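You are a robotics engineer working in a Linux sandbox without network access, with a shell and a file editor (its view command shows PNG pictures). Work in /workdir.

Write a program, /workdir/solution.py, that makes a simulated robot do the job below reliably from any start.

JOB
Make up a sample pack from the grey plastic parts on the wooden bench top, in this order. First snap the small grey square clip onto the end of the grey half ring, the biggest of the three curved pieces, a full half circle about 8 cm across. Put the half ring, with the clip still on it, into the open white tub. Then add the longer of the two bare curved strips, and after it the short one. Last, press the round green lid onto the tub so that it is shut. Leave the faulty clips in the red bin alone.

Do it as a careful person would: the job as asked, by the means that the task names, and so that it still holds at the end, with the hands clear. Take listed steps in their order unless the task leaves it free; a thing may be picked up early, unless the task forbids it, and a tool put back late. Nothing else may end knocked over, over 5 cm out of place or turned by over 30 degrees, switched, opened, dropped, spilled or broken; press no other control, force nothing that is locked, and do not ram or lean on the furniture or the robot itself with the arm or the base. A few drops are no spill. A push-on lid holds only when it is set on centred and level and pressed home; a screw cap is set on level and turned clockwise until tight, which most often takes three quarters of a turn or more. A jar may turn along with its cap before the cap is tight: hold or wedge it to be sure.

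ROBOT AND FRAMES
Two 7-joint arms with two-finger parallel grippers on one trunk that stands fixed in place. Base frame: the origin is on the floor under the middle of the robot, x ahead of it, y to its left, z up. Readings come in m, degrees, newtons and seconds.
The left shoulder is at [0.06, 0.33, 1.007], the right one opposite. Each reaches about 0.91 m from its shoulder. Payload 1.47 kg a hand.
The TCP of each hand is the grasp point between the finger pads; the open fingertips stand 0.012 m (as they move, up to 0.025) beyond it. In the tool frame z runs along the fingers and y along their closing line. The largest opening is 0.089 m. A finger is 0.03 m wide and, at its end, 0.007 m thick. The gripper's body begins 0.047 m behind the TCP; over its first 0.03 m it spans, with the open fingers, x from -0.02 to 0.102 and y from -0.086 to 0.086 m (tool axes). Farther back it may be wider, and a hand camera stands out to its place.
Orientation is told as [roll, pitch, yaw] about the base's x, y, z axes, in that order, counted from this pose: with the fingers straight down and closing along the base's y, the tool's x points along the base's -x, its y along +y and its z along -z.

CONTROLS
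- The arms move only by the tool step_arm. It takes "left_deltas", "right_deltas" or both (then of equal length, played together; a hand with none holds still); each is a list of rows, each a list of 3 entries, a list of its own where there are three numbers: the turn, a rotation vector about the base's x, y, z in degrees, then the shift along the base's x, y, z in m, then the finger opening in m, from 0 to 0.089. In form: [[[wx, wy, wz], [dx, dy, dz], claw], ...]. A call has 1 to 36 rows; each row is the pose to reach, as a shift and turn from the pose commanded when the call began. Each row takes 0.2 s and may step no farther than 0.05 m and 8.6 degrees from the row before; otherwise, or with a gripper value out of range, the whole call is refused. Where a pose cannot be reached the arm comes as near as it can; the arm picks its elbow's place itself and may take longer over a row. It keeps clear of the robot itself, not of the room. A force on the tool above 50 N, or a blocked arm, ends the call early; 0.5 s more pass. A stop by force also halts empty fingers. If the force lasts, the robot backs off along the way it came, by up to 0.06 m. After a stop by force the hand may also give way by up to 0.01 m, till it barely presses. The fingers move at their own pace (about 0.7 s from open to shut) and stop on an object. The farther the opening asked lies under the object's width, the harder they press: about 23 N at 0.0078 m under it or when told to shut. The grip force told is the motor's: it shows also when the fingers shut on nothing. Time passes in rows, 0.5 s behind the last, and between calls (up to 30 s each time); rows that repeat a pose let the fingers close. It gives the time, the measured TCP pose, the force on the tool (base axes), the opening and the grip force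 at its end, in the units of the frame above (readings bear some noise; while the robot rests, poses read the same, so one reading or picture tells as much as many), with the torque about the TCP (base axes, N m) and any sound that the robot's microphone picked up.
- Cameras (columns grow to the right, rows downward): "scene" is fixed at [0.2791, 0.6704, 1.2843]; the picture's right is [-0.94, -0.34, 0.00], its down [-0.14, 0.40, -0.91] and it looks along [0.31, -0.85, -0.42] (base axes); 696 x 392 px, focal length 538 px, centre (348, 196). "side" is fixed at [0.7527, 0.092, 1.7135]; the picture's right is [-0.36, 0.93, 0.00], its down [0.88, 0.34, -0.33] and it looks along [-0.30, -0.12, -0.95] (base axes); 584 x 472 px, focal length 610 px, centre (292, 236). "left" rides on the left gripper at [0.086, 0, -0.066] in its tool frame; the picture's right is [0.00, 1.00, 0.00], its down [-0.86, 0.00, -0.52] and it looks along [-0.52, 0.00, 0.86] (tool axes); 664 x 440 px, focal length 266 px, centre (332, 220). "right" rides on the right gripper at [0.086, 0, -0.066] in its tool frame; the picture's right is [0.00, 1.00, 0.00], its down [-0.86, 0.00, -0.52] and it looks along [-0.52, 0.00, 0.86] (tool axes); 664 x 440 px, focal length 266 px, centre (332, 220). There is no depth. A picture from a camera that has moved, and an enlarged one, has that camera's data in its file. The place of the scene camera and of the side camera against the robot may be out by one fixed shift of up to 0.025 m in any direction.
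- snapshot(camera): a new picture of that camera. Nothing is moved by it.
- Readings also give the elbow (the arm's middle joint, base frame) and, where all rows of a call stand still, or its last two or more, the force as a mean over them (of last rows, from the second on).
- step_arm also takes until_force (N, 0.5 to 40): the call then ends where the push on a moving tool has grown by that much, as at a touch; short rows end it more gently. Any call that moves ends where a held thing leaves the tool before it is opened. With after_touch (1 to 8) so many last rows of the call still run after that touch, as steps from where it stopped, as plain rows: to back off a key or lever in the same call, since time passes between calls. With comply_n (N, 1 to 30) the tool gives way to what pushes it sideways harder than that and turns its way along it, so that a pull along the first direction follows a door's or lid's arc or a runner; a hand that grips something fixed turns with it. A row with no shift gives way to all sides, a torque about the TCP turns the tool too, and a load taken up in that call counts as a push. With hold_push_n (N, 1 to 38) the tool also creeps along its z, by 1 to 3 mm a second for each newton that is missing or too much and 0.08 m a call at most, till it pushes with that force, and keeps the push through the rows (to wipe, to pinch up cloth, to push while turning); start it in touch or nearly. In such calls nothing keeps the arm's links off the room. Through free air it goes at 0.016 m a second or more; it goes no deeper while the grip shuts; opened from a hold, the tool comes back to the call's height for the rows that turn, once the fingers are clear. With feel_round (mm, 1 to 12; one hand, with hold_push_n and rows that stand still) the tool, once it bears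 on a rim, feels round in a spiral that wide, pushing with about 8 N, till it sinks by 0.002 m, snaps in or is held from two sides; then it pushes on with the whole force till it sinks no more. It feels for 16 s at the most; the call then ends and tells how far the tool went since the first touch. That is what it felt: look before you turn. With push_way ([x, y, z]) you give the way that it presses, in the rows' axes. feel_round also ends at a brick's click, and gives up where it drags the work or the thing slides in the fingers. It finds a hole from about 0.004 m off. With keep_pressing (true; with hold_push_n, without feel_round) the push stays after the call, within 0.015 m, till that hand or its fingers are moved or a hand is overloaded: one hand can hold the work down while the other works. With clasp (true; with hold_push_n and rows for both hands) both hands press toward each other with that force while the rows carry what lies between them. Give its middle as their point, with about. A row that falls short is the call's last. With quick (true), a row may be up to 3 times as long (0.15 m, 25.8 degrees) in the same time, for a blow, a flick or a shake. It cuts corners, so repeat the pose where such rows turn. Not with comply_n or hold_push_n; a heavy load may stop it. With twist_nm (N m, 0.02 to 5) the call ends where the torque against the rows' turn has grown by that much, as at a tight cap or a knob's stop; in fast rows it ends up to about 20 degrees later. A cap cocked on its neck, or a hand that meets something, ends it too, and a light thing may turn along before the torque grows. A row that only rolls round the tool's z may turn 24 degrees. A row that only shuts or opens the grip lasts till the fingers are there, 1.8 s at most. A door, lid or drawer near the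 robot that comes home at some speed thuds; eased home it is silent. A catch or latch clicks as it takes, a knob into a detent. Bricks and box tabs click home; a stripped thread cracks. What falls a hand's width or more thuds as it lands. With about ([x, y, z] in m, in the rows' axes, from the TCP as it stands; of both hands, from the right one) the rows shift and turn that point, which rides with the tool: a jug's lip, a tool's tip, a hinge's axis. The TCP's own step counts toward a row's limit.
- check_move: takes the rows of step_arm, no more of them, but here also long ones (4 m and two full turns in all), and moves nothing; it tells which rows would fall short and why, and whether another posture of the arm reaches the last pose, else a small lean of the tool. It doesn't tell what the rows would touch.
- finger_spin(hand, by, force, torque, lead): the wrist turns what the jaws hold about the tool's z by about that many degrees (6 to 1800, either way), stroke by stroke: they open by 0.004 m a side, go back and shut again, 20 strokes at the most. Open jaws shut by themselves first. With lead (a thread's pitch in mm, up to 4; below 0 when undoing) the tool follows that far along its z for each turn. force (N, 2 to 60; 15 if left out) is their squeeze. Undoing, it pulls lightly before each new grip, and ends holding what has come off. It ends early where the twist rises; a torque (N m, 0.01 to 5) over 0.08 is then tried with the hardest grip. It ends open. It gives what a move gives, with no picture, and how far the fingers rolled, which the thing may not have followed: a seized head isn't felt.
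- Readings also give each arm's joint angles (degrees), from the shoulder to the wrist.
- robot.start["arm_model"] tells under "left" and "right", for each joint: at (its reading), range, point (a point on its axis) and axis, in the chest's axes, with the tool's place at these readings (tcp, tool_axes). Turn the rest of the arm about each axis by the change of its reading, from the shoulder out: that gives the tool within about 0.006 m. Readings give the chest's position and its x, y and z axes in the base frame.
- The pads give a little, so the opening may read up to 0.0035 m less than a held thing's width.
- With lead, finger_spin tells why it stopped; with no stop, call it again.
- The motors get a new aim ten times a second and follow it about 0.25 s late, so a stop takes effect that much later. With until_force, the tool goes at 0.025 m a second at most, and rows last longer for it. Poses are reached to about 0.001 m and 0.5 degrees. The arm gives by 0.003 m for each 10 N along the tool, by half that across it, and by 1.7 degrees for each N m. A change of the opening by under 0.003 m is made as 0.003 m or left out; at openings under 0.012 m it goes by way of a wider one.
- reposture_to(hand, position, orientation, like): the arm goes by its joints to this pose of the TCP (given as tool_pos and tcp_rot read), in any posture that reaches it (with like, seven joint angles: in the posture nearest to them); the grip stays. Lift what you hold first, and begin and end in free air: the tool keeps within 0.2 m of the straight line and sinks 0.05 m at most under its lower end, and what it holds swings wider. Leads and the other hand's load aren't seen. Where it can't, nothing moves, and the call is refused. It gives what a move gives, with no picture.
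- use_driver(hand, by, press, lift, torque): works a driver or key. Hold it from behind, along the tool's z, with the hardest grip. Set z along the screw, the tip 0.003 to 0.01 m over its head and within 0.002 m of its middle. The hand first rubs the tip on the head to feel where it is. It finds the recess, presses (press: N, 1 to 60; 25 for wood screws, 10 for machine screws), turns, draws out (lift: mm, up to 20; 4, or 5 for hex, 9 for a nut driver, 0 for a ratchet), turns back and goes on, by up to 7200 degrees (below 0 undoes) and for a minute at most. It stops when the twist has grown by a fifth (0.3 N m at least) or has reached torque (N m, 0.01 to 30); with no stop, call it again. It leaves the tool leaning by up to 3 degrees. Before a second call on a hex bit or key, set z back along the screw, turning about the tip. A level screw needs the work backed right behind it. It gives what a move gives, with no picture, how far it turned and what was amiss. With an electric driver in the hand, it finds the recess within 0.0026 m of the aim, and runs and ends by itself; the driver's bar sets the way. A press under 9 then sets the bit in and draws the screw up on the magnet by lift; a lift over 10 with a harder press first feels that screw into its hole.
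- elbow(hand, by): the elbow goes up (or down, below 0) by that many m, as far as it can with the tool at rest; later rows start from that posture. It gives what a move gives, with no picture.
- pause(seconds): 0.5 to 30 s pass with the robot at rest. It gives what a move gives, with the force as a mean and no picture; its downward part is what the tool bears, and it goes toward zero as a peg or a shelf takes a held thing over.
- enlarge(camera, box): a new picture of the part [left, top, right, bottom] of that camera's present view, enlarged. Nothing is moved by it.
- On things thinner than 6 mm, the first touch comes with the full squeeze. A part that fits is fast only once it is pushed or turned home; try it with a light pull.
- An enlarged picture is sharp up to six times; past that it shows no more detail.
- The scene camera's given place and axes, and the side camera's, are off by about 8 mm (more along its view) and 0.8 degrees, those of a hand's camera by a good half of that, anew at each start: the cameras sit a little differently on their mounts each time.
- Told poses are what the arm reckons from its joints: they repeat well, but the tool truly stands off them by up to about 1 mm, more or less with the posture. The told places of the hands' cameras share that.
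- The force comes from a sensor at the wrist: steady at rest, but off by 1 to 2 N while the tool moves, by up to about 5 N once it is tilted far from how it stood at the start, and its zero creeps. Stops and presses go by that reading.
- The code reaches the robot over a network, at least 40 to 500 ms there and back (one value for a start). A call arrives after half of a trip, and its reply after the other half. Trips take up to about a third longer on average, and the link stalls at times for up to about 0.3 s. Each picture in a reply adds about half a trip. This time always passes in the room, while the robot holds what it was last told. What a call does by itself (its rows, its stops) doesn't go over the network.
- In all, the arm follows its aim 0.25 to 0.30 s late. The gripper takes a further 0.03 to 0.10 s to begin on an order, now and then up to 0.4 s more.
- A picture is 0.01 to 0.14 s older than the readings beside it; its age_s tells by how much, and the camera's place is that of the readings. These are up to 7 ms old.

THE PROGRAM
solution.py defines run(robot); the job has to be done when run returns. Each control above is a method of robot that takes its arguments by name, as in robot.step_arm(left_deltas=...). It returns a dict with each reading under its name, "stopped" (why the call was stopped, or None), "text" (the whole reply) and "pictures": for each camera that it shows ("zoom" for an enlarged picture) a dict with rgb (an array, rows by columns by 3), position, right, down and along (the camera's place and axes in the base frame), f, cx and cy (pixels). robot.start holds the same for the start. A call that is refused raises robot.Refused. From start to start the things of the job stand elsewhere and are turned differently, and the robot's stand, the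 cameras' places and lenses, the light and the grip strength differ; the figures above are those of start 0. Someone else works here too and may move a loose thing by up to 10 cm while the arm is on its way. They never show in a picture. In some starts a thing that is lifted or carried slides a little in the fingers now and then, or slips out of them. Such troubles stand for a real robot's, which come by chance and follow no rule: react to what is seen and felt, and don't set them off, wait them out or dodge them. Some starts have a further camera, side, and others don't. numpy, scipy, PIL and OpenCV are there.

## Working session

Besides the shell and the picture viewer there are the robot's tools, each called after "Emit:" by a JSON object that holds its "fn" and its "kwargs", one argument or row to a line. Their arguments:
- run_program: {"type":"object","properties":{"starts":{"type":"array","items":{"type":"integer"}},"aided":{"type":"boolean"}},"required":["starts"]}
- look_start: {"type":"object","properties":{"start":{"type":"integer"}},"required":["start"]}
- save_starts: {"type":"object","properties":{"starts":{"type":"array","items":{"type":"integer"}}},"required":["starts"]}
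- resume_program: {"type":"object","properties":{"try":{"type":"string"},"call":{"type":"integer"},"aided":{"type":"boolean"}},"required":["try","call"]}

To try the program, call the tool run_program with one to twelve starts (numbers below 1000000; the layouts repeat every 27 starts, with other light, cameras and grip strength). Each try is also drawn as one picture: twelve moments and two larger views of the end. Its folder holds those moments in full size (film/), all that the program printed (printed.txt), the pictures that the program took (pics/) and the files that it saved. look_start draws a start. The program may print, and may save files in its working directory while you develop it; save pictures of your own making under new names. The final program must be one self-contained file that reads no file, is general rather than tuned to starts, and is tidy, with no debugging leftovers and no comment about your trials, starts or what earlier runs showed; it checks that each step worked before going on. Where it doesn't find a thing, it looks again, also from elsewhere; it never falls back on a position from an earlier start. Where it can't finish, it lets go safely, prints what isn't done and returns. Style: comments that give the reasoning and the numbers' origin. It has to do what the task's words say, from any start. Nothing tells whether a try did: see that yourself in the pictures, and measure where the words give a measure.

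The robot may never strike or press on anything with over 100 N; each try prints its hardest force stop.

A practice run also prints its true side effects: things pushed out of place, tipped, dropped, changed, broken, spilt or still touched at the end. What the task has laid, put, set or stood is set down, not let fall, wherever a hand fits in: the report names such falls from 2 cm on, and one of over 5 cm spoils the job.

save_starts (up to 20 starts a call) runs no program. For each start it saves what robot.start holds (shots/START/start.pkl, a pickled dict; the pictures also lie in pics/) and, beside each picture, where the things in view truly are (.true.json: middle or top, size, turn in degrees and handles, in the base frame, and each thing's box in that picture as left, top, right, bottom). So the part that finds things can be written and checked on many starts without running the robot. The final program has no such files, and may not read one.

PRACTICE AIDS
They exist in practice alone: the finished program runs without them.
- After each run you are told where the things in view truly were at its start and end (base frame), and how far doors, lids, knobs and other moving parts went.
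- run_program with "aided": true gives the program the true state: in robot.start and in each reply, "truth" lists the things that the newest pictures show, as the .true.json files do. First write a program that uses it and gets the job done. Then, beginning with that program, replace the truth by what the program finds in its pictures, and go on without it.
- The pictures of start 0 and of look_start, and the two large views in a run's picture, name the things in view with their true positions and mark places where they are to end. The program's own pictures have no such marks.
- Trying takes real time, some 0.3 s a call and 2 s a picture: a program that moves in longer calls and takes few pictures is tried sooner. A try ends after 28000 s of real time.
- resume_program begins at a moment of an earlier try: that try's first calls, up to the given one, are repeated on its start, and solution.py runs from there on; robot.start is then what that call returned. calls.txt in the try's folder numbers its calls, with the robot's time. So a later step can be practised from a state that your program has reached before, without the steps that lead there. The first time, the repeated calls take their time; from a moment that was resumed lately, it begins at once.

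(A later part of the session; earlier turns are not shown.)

Emit:
{"fn": "run_program", "kwargs": {
  "starts": [5000,5001,5002,5003,5004,5005,5006,5007,5008,5009,5010,5011]
}}

```text
start 5000: the program ran to its end; ended at 413 s after 218 calls; force stops 0; side effects: none; picture: runs/031_start5000/film.png
truly, at the start (base frame, m): half ring middle [0.662, 0.145, 0.824], turned -103.0 degrees; packing tub middle [0.74, -0.383, 0.858], turned -120.0 degrees; long curved strip middle [0.647, 0.215, 0.824], turned -168.0 degrees; short curved strip middle [0.556, 0.021, 0.824], turned -154.0 degrees; rubber stamp middle [0.518, 0.34, 0.859], turned -85.0 degrees; tub lid middle [0.54, -0.22, 0.824], turned 180.0 degrees; grey clip middle [0.63, -0.047, 0.822], turned 180.0 degrees
truly, at the end (base frame, m): half ring middle [0.731, -0.382, 0.829], turned -31.0 degrees; packing tub middle [0.738, -0.381, 0.858], turned -116.0 degrees; long curved strip middle [0.738, -0.384, 0.828], turned 138.0 degrees; short curved strip middle [0.736, -0.381, 0.828], turned 92.0 degrees; rubber stamp middle [0.518, 0.34, 0.859], turned -85.0 degrees; ink pad middle [0.548, 0.46, 0.828], turned -90.0 degrees; gauge block middle [0.548, -0.37, 0.83], turned -90.0 degrees; red peak marker middle [0.601, -0.502, 0.839], slid to 0.0 (shut 0.0, open 0.025); pull tester fork middle [0.597, -0.52, 0.839], slid to -0.0 (shut 0.0, open 0.025); tub lid middle [0.738, -0.381, 0.894], turned -176.0 degrees; grey clip middle [0.757, -0.41, 0.832], turned -38.0 degrees
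truly, parts that move: bottom left parts cabinet drawer slides from 0 (shut) to 125 (open) mm: 0 at the start, 0 to 0 on the way, 0 at the end; bottom second parts cabinet drawer slides from 0 (shut) to 125 (open) mm: 0 at the start, 0 to 0 on the way, 0 at the end; bottom third parts cabinet drawer slides from 0 (shut) to 125 (open) mm: 0 at the start, 0 to 0 on the way, 0 at the end; third left parts cabinet drawer slides from 0 (shut) to 125 (open) mm: 0 at the start, 0 to 0 on the way, 0 at the end; red peak marker slides from 0 (shut) to 25 (open) mm: 0 at the start, 0 to 0 on the way, 0 at the end; pull tester fork slides from 0 (shut) to 25 (open) mm: -0 at the start, -0 to -0 on the way, -0 at the end; bottom right parts cabinet drawer slides from 0 (shut) to 125 (open) mm: 0 at the start, 0 to 0 on the way, 0 at the end; desk lamp switch slides from 0 (shut) to 2 (open) mm: -0 at the start, -0 to -0 on the way, -0 at the end
The sample pack is made up and shut.

start 5001: the program ran to its end; ended at 379 s after 215 calls; force stops 0; side effects: none; picture: runs/031_start5001/film.png
truly, at the start (base frame, m): half ring middle [0.662, 0.145, 0.824], turned -103.0 degrees; packing tub middle [0.528, -0.097, 0.858], turned 92.0 degrees; long curved strip middle [0.647, 0.215, 0.824], turned -168.0 degrees; short curved strip middle [0.556, 0.021, 0.824], turned -154.0 degrees; rubber stamp middle [0.518, 0.34, 0.859], turned -85.0 degrees; tub lid middle [0.54, -0.22, 0.824], turned 180.0 degrees; gauge block middle [0.548, -0.37, 0.83], turned -90.0 degrees; grey clip middle [0.63, -0.047, 0.822], turned 180.0 degrees
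truly, at the end (base frame, m): half ring middle [0.563, -0.039, 0.829], turned -80.0 degrees; packing tub middle [0.567, -0.045, 0.858], turned 92.0 degrees; long curved strip middle [0.565, -0.05, 0.828], turned -155.0 degrees; rubber stamp middle [0.518, 0.34, 0.859], turned -85.0 degrees; ink pad middle [0.548, 0.46, 0.828], turned -90.0 degrees; gauge block middle [0.548, -0.37, 0.83], turned -90.0 degrees; red peak marker middle [0.601, -0.502, 0.839], slid to 0.0 (shut 0.0, open 0.025); pull tester fork middle [0.597, -0.52, 0.839], slid to -0.0 (shut 0.0, open 0.025); grey clip middle [0.559, -0.077, 0.832], turned -85.0 degrees; tub lid middle [0.567, -0.045, 0.894], turned 179.0 degrees
truly, parts that move: desk lamp switch slides from 0 (shut) to 2 (open) mm: -0 at the start, -0 to -0 on the way, -0 at the end; red peak marker slides from 0 (shut) to 25 (open) mm: 0 at the start, 0 to 0 on the way, 0 at the end; pull tester fork slides from 0 (shut) to 25 (open) mm: -0 at the start, -0 to -0 on the way, -0 at the end; desk fan speed dial turns from 0 (shut) to 120 (open) degrees: 0 at the start, 0 to 0 on the way, 0 at the end
The sample pack is made up and shut.

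start 5002: the program ran to its end; ended at 428 s after 210 calls; force stops 0; side effects: none; picture: runs/031_start5002/film.png
truly, at the start (base frame, m): half ring middle [0.662, 0.145, 0.824], turned -103.0 degrees; packing tub middle [0.811, -0.271, 0.858], turned 67.0 degrees; long curved strip middle [0.647, 0.215, 0.824], turned -168.0 degrees; short curved strip middle [0.556, 0.021, 0.824], turned -154.0 degrees; rubber stamp middle [0.518, 0.34, 0.859], turned -85.0 degrees; tub lid middle [0.54, -0.22, 0.824], turned 180.0 degrees
truly, at the end (base frame, m): half ring middle [0.803, -0.271, 0.83], turned 1.0 degrees; packing tub middle [0.81, -0.27, 0.858], turned 68.0 degrees; long curved strip middle [0.815, -0.288, 0.833], turned -109.0 degrees; short curved strip middle [0.816, -0.27, 0.827], turned 20.0 degrees; rubber stamp middle [0.518, 0.34, 0.859], turned -85.0 degrees; ink pad middle [0.548, 0.46, 0.828], turned -90.0 degrees; gauge block middle [0.548, -0.37, 0.83], turned -90.0 degrees; red peak marker middle [0.601, -0.502, 0.839], slid to 0.0 (shut 0.0, open 0.025); pull tester fork middle [0.597, -0.52, 0.839], slid to -0.0 (shut 0.0, open 0.025); tub lid middle [0.81, -0.27, 0.894], turned 179.0 degrees
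truly, parts that move: left packing bench drawer slides from 0 (shut) to 365 (open) mm: 0 at the start, 0 to 0 on the way, 0 at the end; desk lamp switch slides from 0 (shut) to 2 (open) mm: -0 at the start, -0 to -0 on the way, -0 at the end; bottom left parts cabinet drawer slides from 0 (shut) to 125 (open) mm: 0 at the start, 0 to 0 on the way, 0 at the end; red peak marker slides from 0 (shut) to 25 (open) mm: 0 at the start, 0 to 0 on the way, 0 at the end; pull tester fork slides from 0 (shut) to 25 (open) mm: -0 at the start, -0 to -0 on the way, -0 at the end; bottom third parts cabinet drawer slides from 0 (shut) to 125 (open) mm: 0 at the start, 0 to 0 on the way, 0 at the end; bottom right parts cabinet drawer slides from 0 (shut) to 125 (open) mm: 0 at the start, 0 to 0 on the way, 0 at the end; bottom second parts cabinet drawer slides from 0 (shut) to 125 (open) mm: 0 at the start, 0 to 0 on the way, 0 at the end
The sample pack is made up and shut.

start 5003: the program ran to its end; ended at 418 s after 228 calls; force stops 0; side effects: none; picture: runs/031_start5003/film.png
truly, at the start (base frame, m): half ring middle [0.662, 0.095, 0.824], turned -103.0 degrees; packing tub middle [0.786, -0.268, 0.858], turned -175.0 degrees; long curved strip middle [0.647, 0.165, 0.824], turned -168.0 degrees; short curved strip middle [0.556, -0.029, 0.824], turned -154.0 degrees; tub lid middle [0.54, -0.27, 0.824], turned -180.0 degrees; gauge block middle [0.548, -0.42, 0.83], turned -90.0 degrees; grey clip middle [0.63, -0.097, 0.822], turned 180.0 degrees; rubber stamp middle [0.518, 0.29, 0.859], turned -85.0 degrees
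truly, at the end (base frame, m): half ring middle [0.784, -0.263, 0.829], turned -90.0 degrees; packing tub middle [0.785, -0.267, 0.858], turned -160.0 degrees; long curved strip middle [0.782, -0.275, 0.828], turned -171.0 degrees; short curved strip middle [0.794, -0.279, 0.826], turned 96.0 degrees; ink pad middle [0.548, 0.41, 0.828], turned -90.0 degrees; gauge block middle [0.548, -0.42, 0.83], turned -90.0 degrees; rubber stamp middle [0.518, 0.29, 0.859], turned -85.0 degrees; red peak marker middle [0.601, -0.552, 0.839], slid to 0.0 (shut 0.0, open 0.025); pull tester fork middle [0.598, -0.57, 0.839], slid to -0.0 (shut 0.0, open 0.025); tub lid middle [0.785, -0.267, 0.894], turned -172.0 degrees; grey clip middle [0.773, -0.299, 0.832], turned -98.0 degrees
truly, parts that move: desk lamp switch slides from 0 (shut) to 2 (open) mm: -0 at the start, -0 to -0 on the way, -0 at the end; bottom left parts cabinet drawer slides from 0 (shut) to 125 (open) mm: 0 at the start, 0 to 0 on the way, 0 at the end; red peak marker slides from 0 (shut) to 25 (open) mm: 0 at the start, 0 to 0 on the way, 0 at the end; pull tester fork slides from 0 (shut) to 25 (open) mm: -0 at the start, -0 to -0 on the way, -0 at the end; bottom third parts cabinet drawer slides from 0 (shut) to 125 (open) mm: 0 at the start, 0 to 0 on the way, 0 at the end; bottom second parts cabinet drawer slides from 0 (shut) to 125 (open) mm: 0 at the start, 0 to 0 on the way, 0 at the end; bottom right parts cabinet drawer slides from 0 (shut) to 125 (open) mm: 0 at the start, 0 to 0 on the way, 0 at the end; third left parts cabinet drawer slides from 0 (shut) to 125 (open) mm: 0 at the start, 0 to 0 on the way, 0 at the end
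The sample pack is made up and shut.

start 5004: the program ran to its end; ended at 373 s after 219 calls; force stops 0; side effects: none; picture: runs/031_start5004/film.png
truly, at the start (base frame, m): half ring middle [0.712, 0.195, 0.824], turned -103.0 degrees; packing tub middle [0.816, -0.158, 0.858], turned -151.0 degrees; long curved strip middle [0.697, 0.265, 0.824], turned -168.0 degrees; short curved strip middle [0.606, 0.071, 0.824], turned -154.0 degrees; tub lid middle [0.59, -0.17, 0.824], turned 180.0 degrees
truly, at the end (base frame, m): half ring middle [0.81, -0.156, 0.829], turned -10.0 degrees; packing tub middle [0.815, -0.157, 0.858], turned -158.0 degrees; long curved strip middle [0.807, -0.144, 0.839], turned -34.0 degrees; rubber stamp middle [0.568, 0.39, 0.859], turned -85.0 degrees; ink pad middle [0.598, 0.51, 0.828], turned -90.0 degrees; gauge block middle [0.598, -0.32, 0.83], turned -90.0 degrees; pull tester fork middle [0.648, -0.47, 0.839], slid to -0.0 (shut 0.0, open 0.025); red peak marker middle [0.651, -0.452, 0.839], slid to 0.0 (shut 0.0, open 0.025)
truly, parts that move: pull tester fork slides from 0 (shut) to 25 (open) mm: -0 at the start, -0 to -0 on the way, -0 at the end; bottom right parts cabinet drawer slides from 0 (shut) to 125 (open) mm: 0 at the start, 0 to 0 on the way, 0 at the end; bottom left parts cabinet drawer slides from 0 (shut) to 125 (open) mm: 0 at the start, 0 to 0 on the way, 0 at the end; red peak marker slides from 0 (shut) to 25 (open) mm: 0 at the start, 0 to 0 on the way, 0 at the end; desk lamp switch slides from 0 (shut) to 2 (open) mm: -0 at the start, -0 to -0 on the way, -0 at the end; bottom second parts cabinet drawer slides from 0 (shut) to 125 (open) mm: 0 at the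 start, 0 to 0 on the way, 0 at the end; bottom third parts cabinet drawer slides from 0 (shut) to 125 (open) mm: 0 at the start, 0 to 0 on the way, 0 at the end; desk fan speed dial turns from 0 (shut) to 120 (open) degrees: 0 at the start, 0 to 0 on the way, 0 at the end
The sample pack is made up and shut.

start 5005: the program ran to its end; ended at 408 s after 231 calls; force stops 0; side effects: none; picture: runs/031_start5005/film.png
truly, at the start (base frame, m): half ring middle [0.712, 0.095, 0.824], turned -103.0 degrees; packing tub middle [0.602, -0.118, 0.858], turned 158.0 degrees; long curved strip middle [0.697, 0.165, 0.824], turned -168.0 degrees; short curved strip middle [0.606, -0.029, 0.824], turned -154.0 degrees; tub lid middle [0.59, -0.27, 0.824], turned 180.0 degrees; ink pad middle [0.598, 0.41, 0.828], turned -90.0 degrees
truly, at the end (base frame, m): half ring middle [0.592, -0.122, 0.829], turned -7.0 degrees; packing tub middle [0.6, -0.119, 0.858], turned 157.0 degrees; long curved strip middle [0.604, -0.12, 0.828], turned 42.0 degrees; short curved strip middle [0.604, -0.115, 0.83], turned -45.0 degrees; ink pad middle [0.598, 0.41, 0.828], turned -90.0 degrees; gauge block middle [0.598, -0.42, 0.83], turned -90.0 degrees; rubber stamp middle [0.568, 0.29, 0.859], turned -85.0 degrees; red peak marker middle [0.651, -0.552, 0.839], slid to 0.0 (shut 0.0, open 0.025); pull tester fork middle [0.647, -0.57, 0.839], slid to -0.0 (shut 0.0, open 0.025); tub lid middle [0.6, -0.119, 0.894], turned -179.0 degrees; grey clip middle [0.626, -0.138, 0.832], turned -21.0 degrees
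truly, parts that move: desk lamp switch slides from 0 (shut) to 2 (open) mm: -0 at the start, -0 to -0 on the way, -0 at the end; red peak marker slides from 0 (shut) to 25 (open) mm: 0 at the start, 0 to 0 on the way, 0 at the end; pull tester fork slides from 0 (shut) to 25 (open) mm: -0 at the start, -0 to -0 on the way, -0 at the end; bottom second parts cabinet drawer slides from 0 (shut) to 125 (open) mm: 0 at the start, 0 to 0 on the way, 0 at the end; bottom third parts cabinet drawer slides from 0 (shut) to 125 (open) mm: 0 at the start, 0 to 0 on the way, 0 at the end; bottom right parts cabinet drawer slides from 0 (shut) to 125 (open) mm: 0 at the start, 0 to 0 on the way, 0 at the end; bottom left parts cabinet drawer slides from 0 (shut) to 125 (open) mm: 0 at the start, 0 to 0 on the way, 0 at the end; desk fan speed dial turns from 0 (shut) to 120 (open) degrees: 0 at the start, 0 to 0 on the way, 0 at the end
The sample pack is made up and shut.

start 5006: the program ran to its end; ended at 484 s after 224 calls; force stops 0; side effects: none; picture: runs/031_start5006/film.png
truly, at the start (base frame, m): half ring middle [0.712, 0.095, 0.824], turned -103.0 degrees; packing tub middle [0.824, -0.232, 0.858], turned 111.0 degrees; long curved strip middle [0.697, 0.165, 0.824], turned -168.0 degrees; short curved strip middle [0.606, -0.029, 0.824], turned -154.0 degrees; ink pad middle [0.598, 0.41, 0.828], turned -90.0 degrees; tub lid middle [0.59, -0.27, 0.824], turned 180.0 degrees; rubber stamp middle [0.568, 0.29, 0.859], turned -85.0 degrees
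truly, at the end (base frame, m): half ring middle [0.82, -0.226, 0.829], turned -95.0 degrees; packing tub middle [0.822, -0.231, 0.858], turned 114.0 degrees; long curved strip middle [0.817, -0.243, 0.828], turned -169.0 degrees; ink pad middle [0.598, 0.41, 0.828], turned -90.0 degrees; gauge block middle [0.598, -0.42, 0.83], turned -90.0 degrees; rubber stamp middle [0.568, 0.29, 0.859], turned -85.0 degrees; red peak marker middle [0.651, -0.552, 0.839], slid to 0.0 (shut 0.0, open 0.025); pull tester fork middle [0.647, -0.57, 0.839], slid to -0.0 (shut 0.0, open 0.025)
truly, parts that move: left packing bench drawer slides from 0 (shut) to 365 (open) mm: 0 at the start, 0 to 0 on the way, 0 at the end; pull tester fork slides from 0 (shut) to 25 (open) mm: -0 at the start, -0 to -0 on the way, -0 at the end; desk lamp switch slides from 0 (shut) to 2 (open) mm: -0 at the start, -0 to -0 on the way, -0 at the end; red peak marker slides from 0 (shut) to 25 (open) mm: 0 at the start, 0 to 0 on the way, 0 at the end; bottom third parts cabinet drawer slides from 0 (shut) to 125 (open) mm: 0 at the start, 0 to 0 on the way, 0 at the end; bottom second parts cabinet drawer slides from 0 (shut) to 125 (open) mm: 0 at the start, 0 to 0 on the way, 0 at the end; bottom left parts cabinet drawer slides from 0 (shut) to 125 (open) mm: 0 at the start, 0 to 0 on the way, 0 at the end; bottom right parts cabinet drawer slides from 0 (shut) to 125 (open) mm: 0 at the start, 0 to 0 on the way, 0 at the end
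The sample pack is made up and shut.

start 5007: the program ran to its end; ended at 393 s after 218 calls; force stops 0; side effects: none; picture: runs/031_start5007/film.png
truly, at the start (base frame, m): half ring middle [0.662, 0.145, 0.824], turned -103.0 degrees; packing tub middle [0.747, -0.277, 0.858], turned 120.0 degrees; long curved strip middle [0.647, 0.215, 0.824], turned -168.0 degrees; short curved strip middle [0.556, 0.021, 0.824], turned -154.0 degrees; tub lid middle [0.54, -0.22, 0.824], turned 180.0 degrees; gauge block middle [0.548, -0.37, 0.83], turned -90.0 degrees
truly, at the end (base frame, m): half ring middle [0.739, -0.276, 0.83], turned -1.0 degrees; packing tub middle [0.746, -0.275, 0.858], turned 127.0 degrees; long curved strip middle [0.751, -0.283, 0.833], turned -98.0 degrees; short curved strip middle [0.757, -0.28, 0.83], turned -85.0 degrees; rubber stamp middle [0.518, 0.34, 0.859], turned -85.0 degrees; ink pad middle [0.548, 0.46, 0.828], turned -90.0 degrees; gauge block middle [0.548, -0.37, 0.83], turned -90.0 degrees; red peak marker middle [0.601, -0.502, 0.839], slid to 0.0 (shut 0.0, open 0.025); pull tester fork middle [0.597, -0.52, 0.839], slid to -0.0 (shut 0.0, open 0.025); tub lid middle [0.746, -0.275, 0.894], turned -174.0 degrees; grey clip middle [0.765, -0.304, 0.832], turned -9.0 degrees
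truly, parts that move: desk lamp switch slides from 0 (shut) to 2 (open) mm: -0 at the start, -0 to -0 on the way, -0 at the end; bottom left parts cabinet drawer slides from 0 (shut) to 125 (open) mm: 0 at the start, 0 to 0 on the way, 0 at the end; bottom second parts cabinet drawer slides from 0 (shut) to 125 (open) mm: 0 at the start, 0 to 0 on the way, 0 at the end; bottom third parts cabinet drawer slides from 0 (shut) to 125 (open) mm: 0 at the start, 0 to 0 on the way, 0 at the end; third left parts cabinet drawer slides from 0 (shut) to 125 (open) mm: 0 at the start, 0 to 0 on the way, 0 at the end; third second parts cabinet drawer slides from 0 (shut) to 125 (open) mm: 0 at the start, 0 to 0 on the way, 0 at the end; red peak marker slides from 0 (shut) to 25 (open) mm: 0 at the start, 0 to 0 on the way, 0 at the end; pull tester fork slides from 0 (shut) to 25 (open) mm: -0 at the start, -0 to -0 on the way, -0 at the end
The sample pack is made up and shut.

start 5008: the program ran to its end; ended at 407 s after 213 calls; force stops 0; side effects: none; picture: runs/031_start5008/film.png
truly, at the start (base frame, m): half ring middle [0.662, 0.195, 0.824], turned -103.0 degrees; packing tub middle [0.762, -0.218, 0.858], turned 40.0 degrees; long curved strip middle [0.647, 0.265, 0.824], turned -168.0 degrees; short curved strip middle [0.556, 0.071, 0.824], turned -154.0 degrees; tub lid middle [0.54, -0.17, 0.824], turned 180.0 degrees; rubber stamp middle [0.518, 0.39, 0.859], turned -85.0 degrees; gauge block middle [0.548, -0.32, 0.83], turned -90.0 degrees; grey clip middle [0.63, 0.003, 0.822], turned 180.0 degrees
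truly, at the end (base frame, m): half ring middle [0.755, -0.22, 0.829], turned -18.0 degrees; packing tub middle [0.761, -0.217, 0.858], turned 42.0 degrees; long curved strip middle [0.764, -0.229, 0.828], turned 132.0 degrees; short curved strip middle [0.768, -0.227, 0.83], turned -102.0 degrees; rubber stamp middle [0.518, 0.39, 0.859], turned -85.0 degrees; ink pad middle [0.548, 0.51, 0.828], turned -90.0 degrees; gauge block middle [0.548, -0.32, 0.83], turned -90.0 degrees; red peak marker middle [0.601, -0.452, 0.839], slid to 0.0 (shut 0.0, open 0.025); pull tester fork middle [0.598, -0.47, 0.839], slid to -0.0 (shut 0.0, open 0.025); tub lid middle [0.761, -0.217, 0.894], turned -179.0 degrees
truly, parts that move: red peak marker slides from 0 (shut) to 25 (open) mm: 0 at the start, 0 to 0 on the way, 0 at the end; pull tester fork slides from 0 (shut) to 25 (open) mm: -0 at the start, -0 to -0 on the way, -0 at the end; bottom left parts cabinet drawer slides from 0 (shut) to 125 (open) mm: 0 at the start, 0 to 0 on the way, 0 at the end; bottom second parts cabinet drawer slides from 0 (shut) to 125 (open) mm: 0 at the start, 0 to 0 on the way, 0 at the end; bottom third parts cabinet drawer slides from 0 (shut) to 125 (open) mm: 0 at the start, 0 to 0 on the way, 0 at the end; third third parts cabinet drawer slides from 0 (shut) to 125 (open) mm: 0 at the start, 0 to 0 on the way, 0 at the end; desk fan speed dial turns from 0 (shut) to 120 (open) degrees: 0 at the start, 0 to 0 on the way, 0 at the end; desk fan vanes turns from 0 (shut) to 180 (open) degrees: 0 at the start, 0 to 0 on the way, 0 at the end
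The sample pack is made up and shut.

start 5009: the program ran to its end; ended at 427 s after 237 calls; force stops 0; side effects: none; picture: runs/031_start5009/film.png
truly, at the start (base frame, m): half ring middle [0.662, 0.095, 0.824], turned -103.0 degrees; packing tub middle [0.905, -0.257, 0.858], turned 39.0 degrees; long curved strip middle [0.647, 0.165, 0.824], turned -168.0 degrees; short curved strip middle [0.556, -0.029, 0.824], turned -154.0 degrees; tub lid middle [0.54, -0.27, 0.824], turned 180.0 degrees; gauge block middle [0.548, -0.42, 0.83], turned -90.0 degrees; rubber stamp middle [0.518, 0.29, 0.859], turned -85.0 degrees; grey clip middle [0.63, -0.097, 0.822], turned 180.0 degrees; red peak marker middle [0.601, -0.552, 0.839], slid to 0.0 (shut 0.0, open 0.025)
truly, at the end (base frame, m): half ring middle [0.895, -0.259, 0.829], turned -25.0 degrees; packing tub middle [0.903, -0.256, 0.858], turned 30.0 degrees; long curved strip middle [0.904, -0.248, 0.839], turned -80.0 degrees; ink pad middle [0.548, 0.41, 0.828], turned -90.0 degrees; gauge block middle [0.548, -0.42, 0.83], turned -90.0 degrees; rubber stamp middle [0.518, 0.29, 0.859], turned -85.0 degrees; red peak marker middle [0.601, -0.552, 0.839], slid to 0.0 (shut 0.0, open 0.025); pull tester fork middle [0.597, -0.57, 0.839], slid to -0.0 (shut 0.0, open 0.025)
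truly, parts that move: red peak marker slides from 0 (shut) to 25 (open) mm: 0 at the start, 0 to 0 on the way, 0 at the end; desk lamp switch slides from 0 (shut) to 2 (open) mm: -0 at the start, -0 to -0 on the way, -0 at the end; bottom left parts cabinet drawer slides from 0 (shut) to 125 (open) mm: 0 at the start, 0 to 0 on the way, 0 at the end; pull tester fork slides from 0 (shut) to 25 (open) mm: -0 at the start, -0 to -0 on the way, -0 at the end; bottom third parts cabinet drawer slides from 0 (shut) to 125 (open) mm: 0 at the start, 0 to 0 on the way, 0 at the end; bottom right parts cabinet drawer slides from 0 (shut) to 125 (open) mm: 0 at the start, 0 to 0 on the way, 0 at the end; bottom second parts cabinet drawer slides from 0 (shut) to 125 (open) mm: 0 at the start, 0 to 0 on the way, 0 at the end; third right parts cabinet drawer slides from 0 (shut) to 125 (open) mm: 0 at the start, 0 to 0 on the way, 0 at the end
The sample pack is made up and shut.

start 5010: the program ran to its end; ended at 452 s after 234 calls; force stops 0; side effects: none; picture: runs/031_start5010/film.png
truly, at the start (base frame, m): half ring middle [0.662, 0.145, 0.824], turned -103.0 degrees; packing tub middle [0.746, -0.377, 0.858], turned -179.0 degrees; long curved strip middle [0.647, 0.215, 0.824], turned -168.0 degrees; short curved strip middle [0.556, 0.021, 0.824], turned -154.0 degrees; grey clip middle [0.63, -0.047, 0.822], turned 180.0 degrees; rubber stamp middle [0.518, 0.34, 0.859], turned -85.0 degrees; tub lid middle [0.54, -0.22, 0.824], turned 180.0 degrees
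truly, at the end (base frame, m): half ring middle [0.737, -0.379, 0.83], turned 0.0 degrees; packing tub middle [0.745, -0.375, 0.858], turned -178.0 degrees; long curved strip middle [0.746, -0.386, 0.832], turned -114.0 degrees; short curved strip middle [0.751, -0.383, 0.83], turned -97.0 degrees; rubber stamp middle [0.518, 0.34, 0.859], turned -85.0 degrees; ink pad middle [0.548, 0.46, 0.828], turned -90.0 degrees; gauge block middle [0.548, -0.37, 0.83], turned -90.0 degrees; red peak marker middle [0.601, -0.502, 0.839], slid to 0.0 (shut 0.0, open 0.025); pull tester fork middle [0.597, -0.52, 0.839], slid to -0.0 (shut 0.0, open 0.025); tub lid middle [0.745, -0.375, 0.894], turned 179.0 degrees; grey clip middle [0.764, -0.406, 0.832], turned -10.0 degrees
truly, parts that move: left packing bench drawer slides from 0 (shut) to 365 (open) mm: 0 at the start, 0 to 0 on the way, 0 at the end; desk lamp switch slides from 0 (shut) to 2 (open) mm: -0 at the start, -0 to -0 on the way, -0 at the end; bottom left parts cabinet drawer slides from 0 (shut) to 125 (open) mm: 0 at the start, 0 to 0 on the way, 0 at the end; red peak marker slides from 0 (shut) to 25 (open) mm: 0 at the start, 0 to 0 on the way, 0 at the end; pull tester fork slides from 0 (shut) to 25 (open) mm: -0 at the start, -0 to -0 on the way, -0 at the end; bottom third parts cabinet drawer slides from 0 (shut) to 125 (open) mm: 0 at the start, 0 to 0 on the way, 0 at the end; bottom right parts cabinet drawer slides from 0 (shut) to 125 (open) mm: 0 at the start, 0 to 0 on the way, 0 at the end; bottom second parts cabinet drawer slides from 0 (shut) to 125 (open) mm: 0 at the start, 0 to 0 on the way, 0 at the end
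The sample pack is made up and shut.

start 5011: the program ran to its end; ended at 403 s after 210 calls; force stops 0; side effects: none; picture: runs/031_start5011/film.png
truly, at the start (base frame, m): half ring middle [0.662, 0.145, 0.824], turned -103.0 degrees; packing tub middle [0.757, -0.227, 0.858], turned -148.0 degrees; long curved strip middle [0.647, 0.215, 0.824], turned -168.0 degrees; short curved strip middle [0.556, 0.021, 0.824], turned -154.0 degrees; rubber stamp middle [0.518, 0.34, 0.859], turned -85.0 degrees; tub lid middle [0.54, -0.22, 0.824], turned 180.0 degrees; grey clip middle [0.63, -0.047, 0.822], turned 180.0 degrees; gauge block middle [0.548, -0.37, 0.83], turned -90.0 degrees
truly, at the end (base frame, m): half ring middle [0.748, -0.227, 0.83], turned -9.0 degrees; packing tub middle [0.755, -0.226, 0.858], turned -150.0 degrees; long curved strip middle [0.753, -0.243, 0.832], turned -138.0 degrees; short curved strip middle [0.763, -0.224, 0.83], turned -118.0 degrees; rubber stamp middle [0.518, 0.34, 0.859], turned -85.0 degrees; ink pad middle [0.548, 0.46, 0.828], turned -90.0 degrees; gauge block middle [0.548, -0.37, 0.83], turned -90.0 degrees; red peak marker middle [0.601, -0.502, 0.839], slid to 0.0 (shut 0.0, open 0.025); pull tester fork middle [0.597, -0.52, 0.839], slid to -0.0 (shut 0.0, open 0.025); tub lid middle [0.755, -0.226, 0.894], turned 177.0 degrees; grey clip middle [0.769, -0.258, 0.832], turned -9.0 degrees
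truly, parts that move: desk lamp switch slides from 0 (shut) to 2 (open) mm: -0 at the start, -0 to -0 on the way, -0 at the end; red peak marker slides from 0 (shut) to 25 (open) mm: 0 at the start, 0 to 0 on the way, 0 at the end; pull tester fork slides from 0 (shut) to 25 (open) mm: -0 at the start, -0 to -0 on the way, -0 at the end; bottom third parts cabinet drawer slides from 0 (shut) to 125 (open) mm: 0 at the start, 0 to 0 on the way, 0 at the end; bottom right parts cabinet drawer slides from 0 (shut) to 125 (open) mm: 0 at the start, 0 to 0 on the way, 0 at the end; bottom second parts cabinet drawer slides from 0 (shut) to 125 (open) mm: 0 at the start, 0 to 0 on the way, 0 at the end; third right parts cabinet drawer slides from 0 (shut) to 125 (open) mm: 0 at the start, 0 to 0 on the way, 0 at the end; bottom left parts cabinet drawer slides from 0 (shut) to 125 (open) mm: 0 at the start, 0 to 0 on the way, 0 at the end
The sample pack is made up and shut.
```

```bash
cd /workdir && md5sum solution.py final_a.py && ls runs | grep 031 && ls runs/031_start5001 runs/031_start5001/film && ls runs/031_start5001/pics | head -100 && cat mont.py
```

```text
734d074abdaa04cd46f68395046e56d0  solution.py
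734d074abdaa04cd46f68395046e56d0  final_a.py
031_start5000
031_start5001
031_start5002
031_start5003
031_start5004
031_start5005
031_start5006
031_start5007
031_start5008
031_start5009
031_start5010
031_start5011
runs/031_start5001:
calls.txt
film
film.png
pics
printed.txt
solution.py

runs/031_start5001/film:
00_0s.png
01_24s.png
02_55s.png
03_73s.png
04_98s.png
05_117s.png
06_147s.png
07_177s.png
08_223s.png
09_263s.png
10_328s.png
11_379s.png
000_left.json
000_left.png
000_right.json
000_right.png
000_scene.json
000_scene.png
000_side.json
000_side.png
007_left.json
007_left.png
008_right.json
008_right.png
032_left.json
032_left.png
033_right.json
033_right.png
037_left.json
037_left.png
038_right.json
038_right.png
041_left.json
041_left.png
043_right.json
043_right.png
047_left.json
047_left.png
048_right.json
048_right.png
055_right.json
055_right.png
075_left.json
075_left.png
076_zoom.json
076_zoom.png
080_left.json
080_left.png
081_zoom.json
081_zoom.png
087_right.json
087_right.png
088_zoom.json
088_zoom.png
092_right.json
092_right.png
093_zoom.json
093_zoom.png
098_zoom.json
098_zoom.png
106_left.json
106_left.png
107_zoom.json
107_zoom.png
118_zoom.json
118_zoom.png
122_zoom.json
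122_zoom.png
125_zoom.json
125_zoom.png
129_zoom.json
129_zoom.png
157_left.json
157_left.png
166_left.json
166_left.png
175_left.json
175_left.png
186_right.json
186_right.png
195_right.json
195_right.png
207_left.json
207_left.png
208_right.json
208_right.png
215_left.json
215_left.png
216_right.json
216_right.png
219_left.json
219_left.png
220_right.json
220_right.png
230_left.json
230_left.png
241_left.json
241_left.png
251_left.json
251_left.png
import sys,cv2,numpy as np
def mont(files,out,cols=3,scale=1.0,labels=None):
    ims=[cv2.imread(f) if isinstance(f,str) else f for f in files]
    ims=[cv2.resize(i,None,fx=scale,fy=scale,interpolation=cv2.INTER_AREA if scale<1 else cv2.INTER_CUBIC) for i in ims]
    h=max(i.shape[0] for i in ims);w=max(i.shape[1] for i in ims)
    rows=(len(ims)+cols-1)//cols
    M=np.zeros((rows*h,cols*w,3),np.uint8)
    for k,i in enumerate(ims):
        if i.ndim==2: i=cv2.cvtColor(i,cv2.COLOR_GRAY2BGR)
        i=i.copy()
        l=labels[k] if labels else (files[k].split('/')[-1] if isinstance(files[k],str) else str(k))
        cv2.putText(i,str(l),(3,14),0,0.45,(0,255,255),1)
        M[k//cols*h:k//cols*h+i.shape[0],k%cols*w:k%cols*w+i.shape[1]]=i
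    cv2.imwrite(out,M)
if __name__=='__main__':
    mont(sys.argv[4:],sys.argv[1],int(sys.argv[2]),float(sys.argv[3]))
```

View /workdir/runs/031_start5001/film.png

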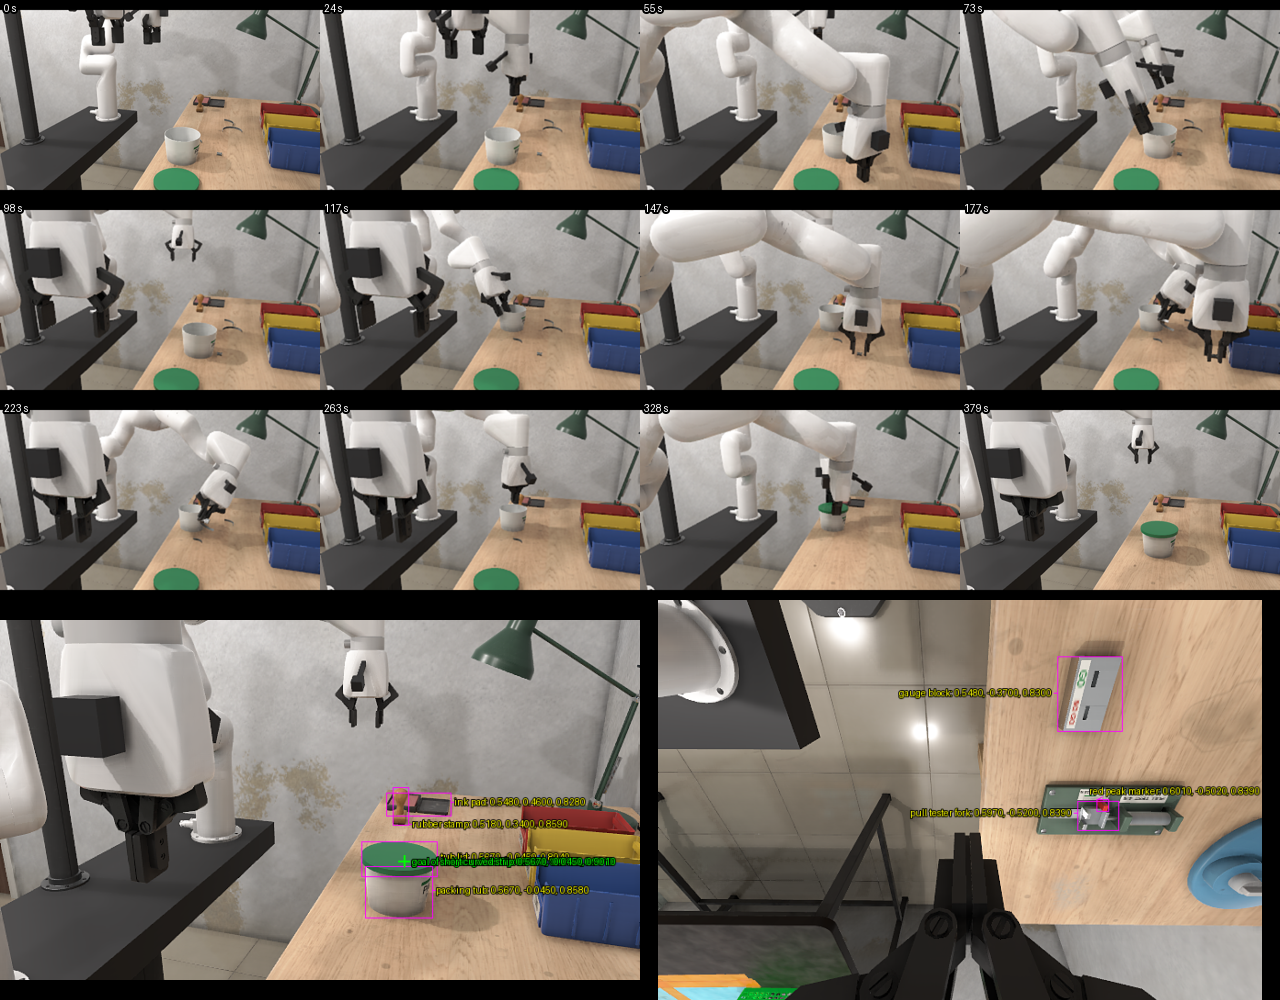

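```bash
cd /workdir && cat runs/031_start5001/printed.txt; sed -n 1,400p runs/031_start5001/calls.txt | cut -c1-160 | tail -120
```

```text
The sample pack is made up and shut.
96 181.6 s step_arm
97 182.7 s pause
98 182.8 s enlarge
99 184.0 s step_arm
100 185.1 s pause
101 185.1 s enlarge
102 186.4 s step_arm
103 187.5 s pause
104 187.5 s enlarge
105 189.2 s step_arm
106 190.3 s pause
107 193.1 s step_arm
108 194.7 s step_arm
109 197.1 s step_arm
110 198.3 s step_arm
111 200.6 s step_arm
112 202.8 s step_arm
113 205.0 s step_arm
114 206.6 s step_arm
115 208.2 s step_arm
116 209.6 s step_arm
117 211.0 s step_arm
118 212.4 s step_arm
119 213.9 s step_arm
120 215.3 s step_arm
121 216.1 s step_arm
122 218.1 s step_arm
123 219.9 s step_arm
124 222.9 s step_arm
125 226.3 s reposture_to
126 227.6 s step_arm
127 229.3 s step_arm
128 230.4 s pause
129 230.4 s snapshot
130 231.4 s step_arm
131 235.3 s step_arm
132 236.5 s step_arm
133 237.9 s step_arm
134 239.1 s step_arm
135 240.8 s step_arm
136 241.8 s pause
137 241.9 s snapshot
138 242.8 s step_arm
139 246.9 s step_arm
140 249.0 s step_arm
141 250.2 s step_arm
142 251.8 s step_arm
143 253.6 s step_arm
144 254.6 s pause
145 254.7 s snapshot
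146 255.6 s step_arm
147 259.3 s step_arm
148 260.5 s step_arm
149 261.9 s step_arm
150 263.2 s step_arm
151 265.5 s step_arm
152 268.3 s step_arm
153 270.1 s step_arm
154 271.2 s pause
155 271.2 s snapshot
156 272.4 s step_arm
157 276.3 s step_arm
158 278.5 s step_arm
159 279.7 s step_arm
160 281.3 s step_arm
161 282.8 s step_arm
162 283.9 s pause
163 284.0 s snapshot
164 284.9 s step_arm
165 288.6 s step_arm
166 289.8 s step_arm
167 291.2 s step_arm
168 292.4 s step_arm
169 295.9 s step_arm
170 298.5 s step_arm
171 300.5 s step_arm
172 301.9 s step_arm
173 302.9 s pause
174 303.0 s snapshot
175 303.1 s snapshot
176 307.5 s step_arm
177 308.7 s step_arm
178 311.9 s step_arm
179 314.4 s step_arm
180 315.5 s pause
181 315.6 s snapshot
182 315.7 s snapshot
183 323.7 s step_arm
184 324.7 s pause
185 324.8 s snapshot
186 324.9 s snapshot
187 326.3 s step_arm
188 328.4 s step_arm
189 329.8 s step_arm
190 330.8 s step_arm
191 333.1 s step_arm
192 335.3 s step_arm
193 336.5 s step_arm
194 337.6 s pause
195 337.7 s snapshot
196 338.6 s step_arm
197 339.4 s step_arm
198 342.9 s step_arm
199 345.4 s step_arm
200 347.6 s step_arm
201 349.8 s step_arm
202 351.4 s step_arm
203 354.4 s step_arm
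204 355.5 s pause
205 355.5 s snapshot
206 356.5 s step_arm
207 360.8 s step_arm
208 368.6 s step_arm
209 370.9 s step_arm
210 372.1 s step_arm
211 373.7 s step_arm
212 374.5 s step_arm
213 375.6 s pause
214 375.7 s snapshot
215 379.4 s step_arm
```

```bash
cd /workdir && R=runs/031_start5001; python3 mont.py /tmp/a.png 2 1.0 $R/film/00_0s.png $R/film/01_24s.png $R/film/02_55s.png $R/film/03_73s.png; sed -n 1,50p $R/calls.txt | cut -c1-100 | tr '\n' ';'; python3 mont.py /tmp/b.png 3 0.75 $R/pics/007_left.png $R/pics/008_right.png $R/pics/032_left.png $R/pics/033_right.png $R/pics/037_left.png $R/pics/038_right.png
```

```text
1 1.4 s step_arm;2 3.1 s reposture_to;3 4.5 s step_arm;4 6.1 s reposture_to;5 7.1 s pause;6 7.2 s snapshot;7 7.3 s snapshot;8 8.8 s step_arm;9 16.6 s step_arm;10 24.4 s step_arm;11 32.2 s step_arm;12 40.0 s step_arm;13 43.9 s step_arm;14 45.0 s pause;15 46.2 s step_arm;16 48.2 s step_arm;17 50.4 s step_arm;18 55.1 s step_arm;19 56.2 s pause;20 57.4 s step_arm;21 60.2 s step_arm;22 62.8 s step_arm;23 63.9 s pause;24 63.9 s snapshot;25 64.0 s snapshot;26 67.5 s step_arm;27 68.5 s pause;28 68.6 s snapshot;29 68.7 s snapshot;30 71.4 s step_arm;31 72.5 s pause;32 72.5 s snapshot;33 72.7 s snapshot;34 76.5 s step_arm;35 77.6 s pause;36 77.6 s snapshot;37 77.8 s snapshot;38 85.8 s step_arm;39 88.2 s step_arm;40 90.1 s step_arm;41 91.1 s pause;42 91.2 s snapshot;43 95.5 s step_arm;44 98.3 s reposture_to;45 102.5 s step_arm;46 105.1 s step_arm;47 106.8 s step_arm;48 108.2 s step_arm;49 109.2 s step_arm;50 110.8 s step_arm;
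```

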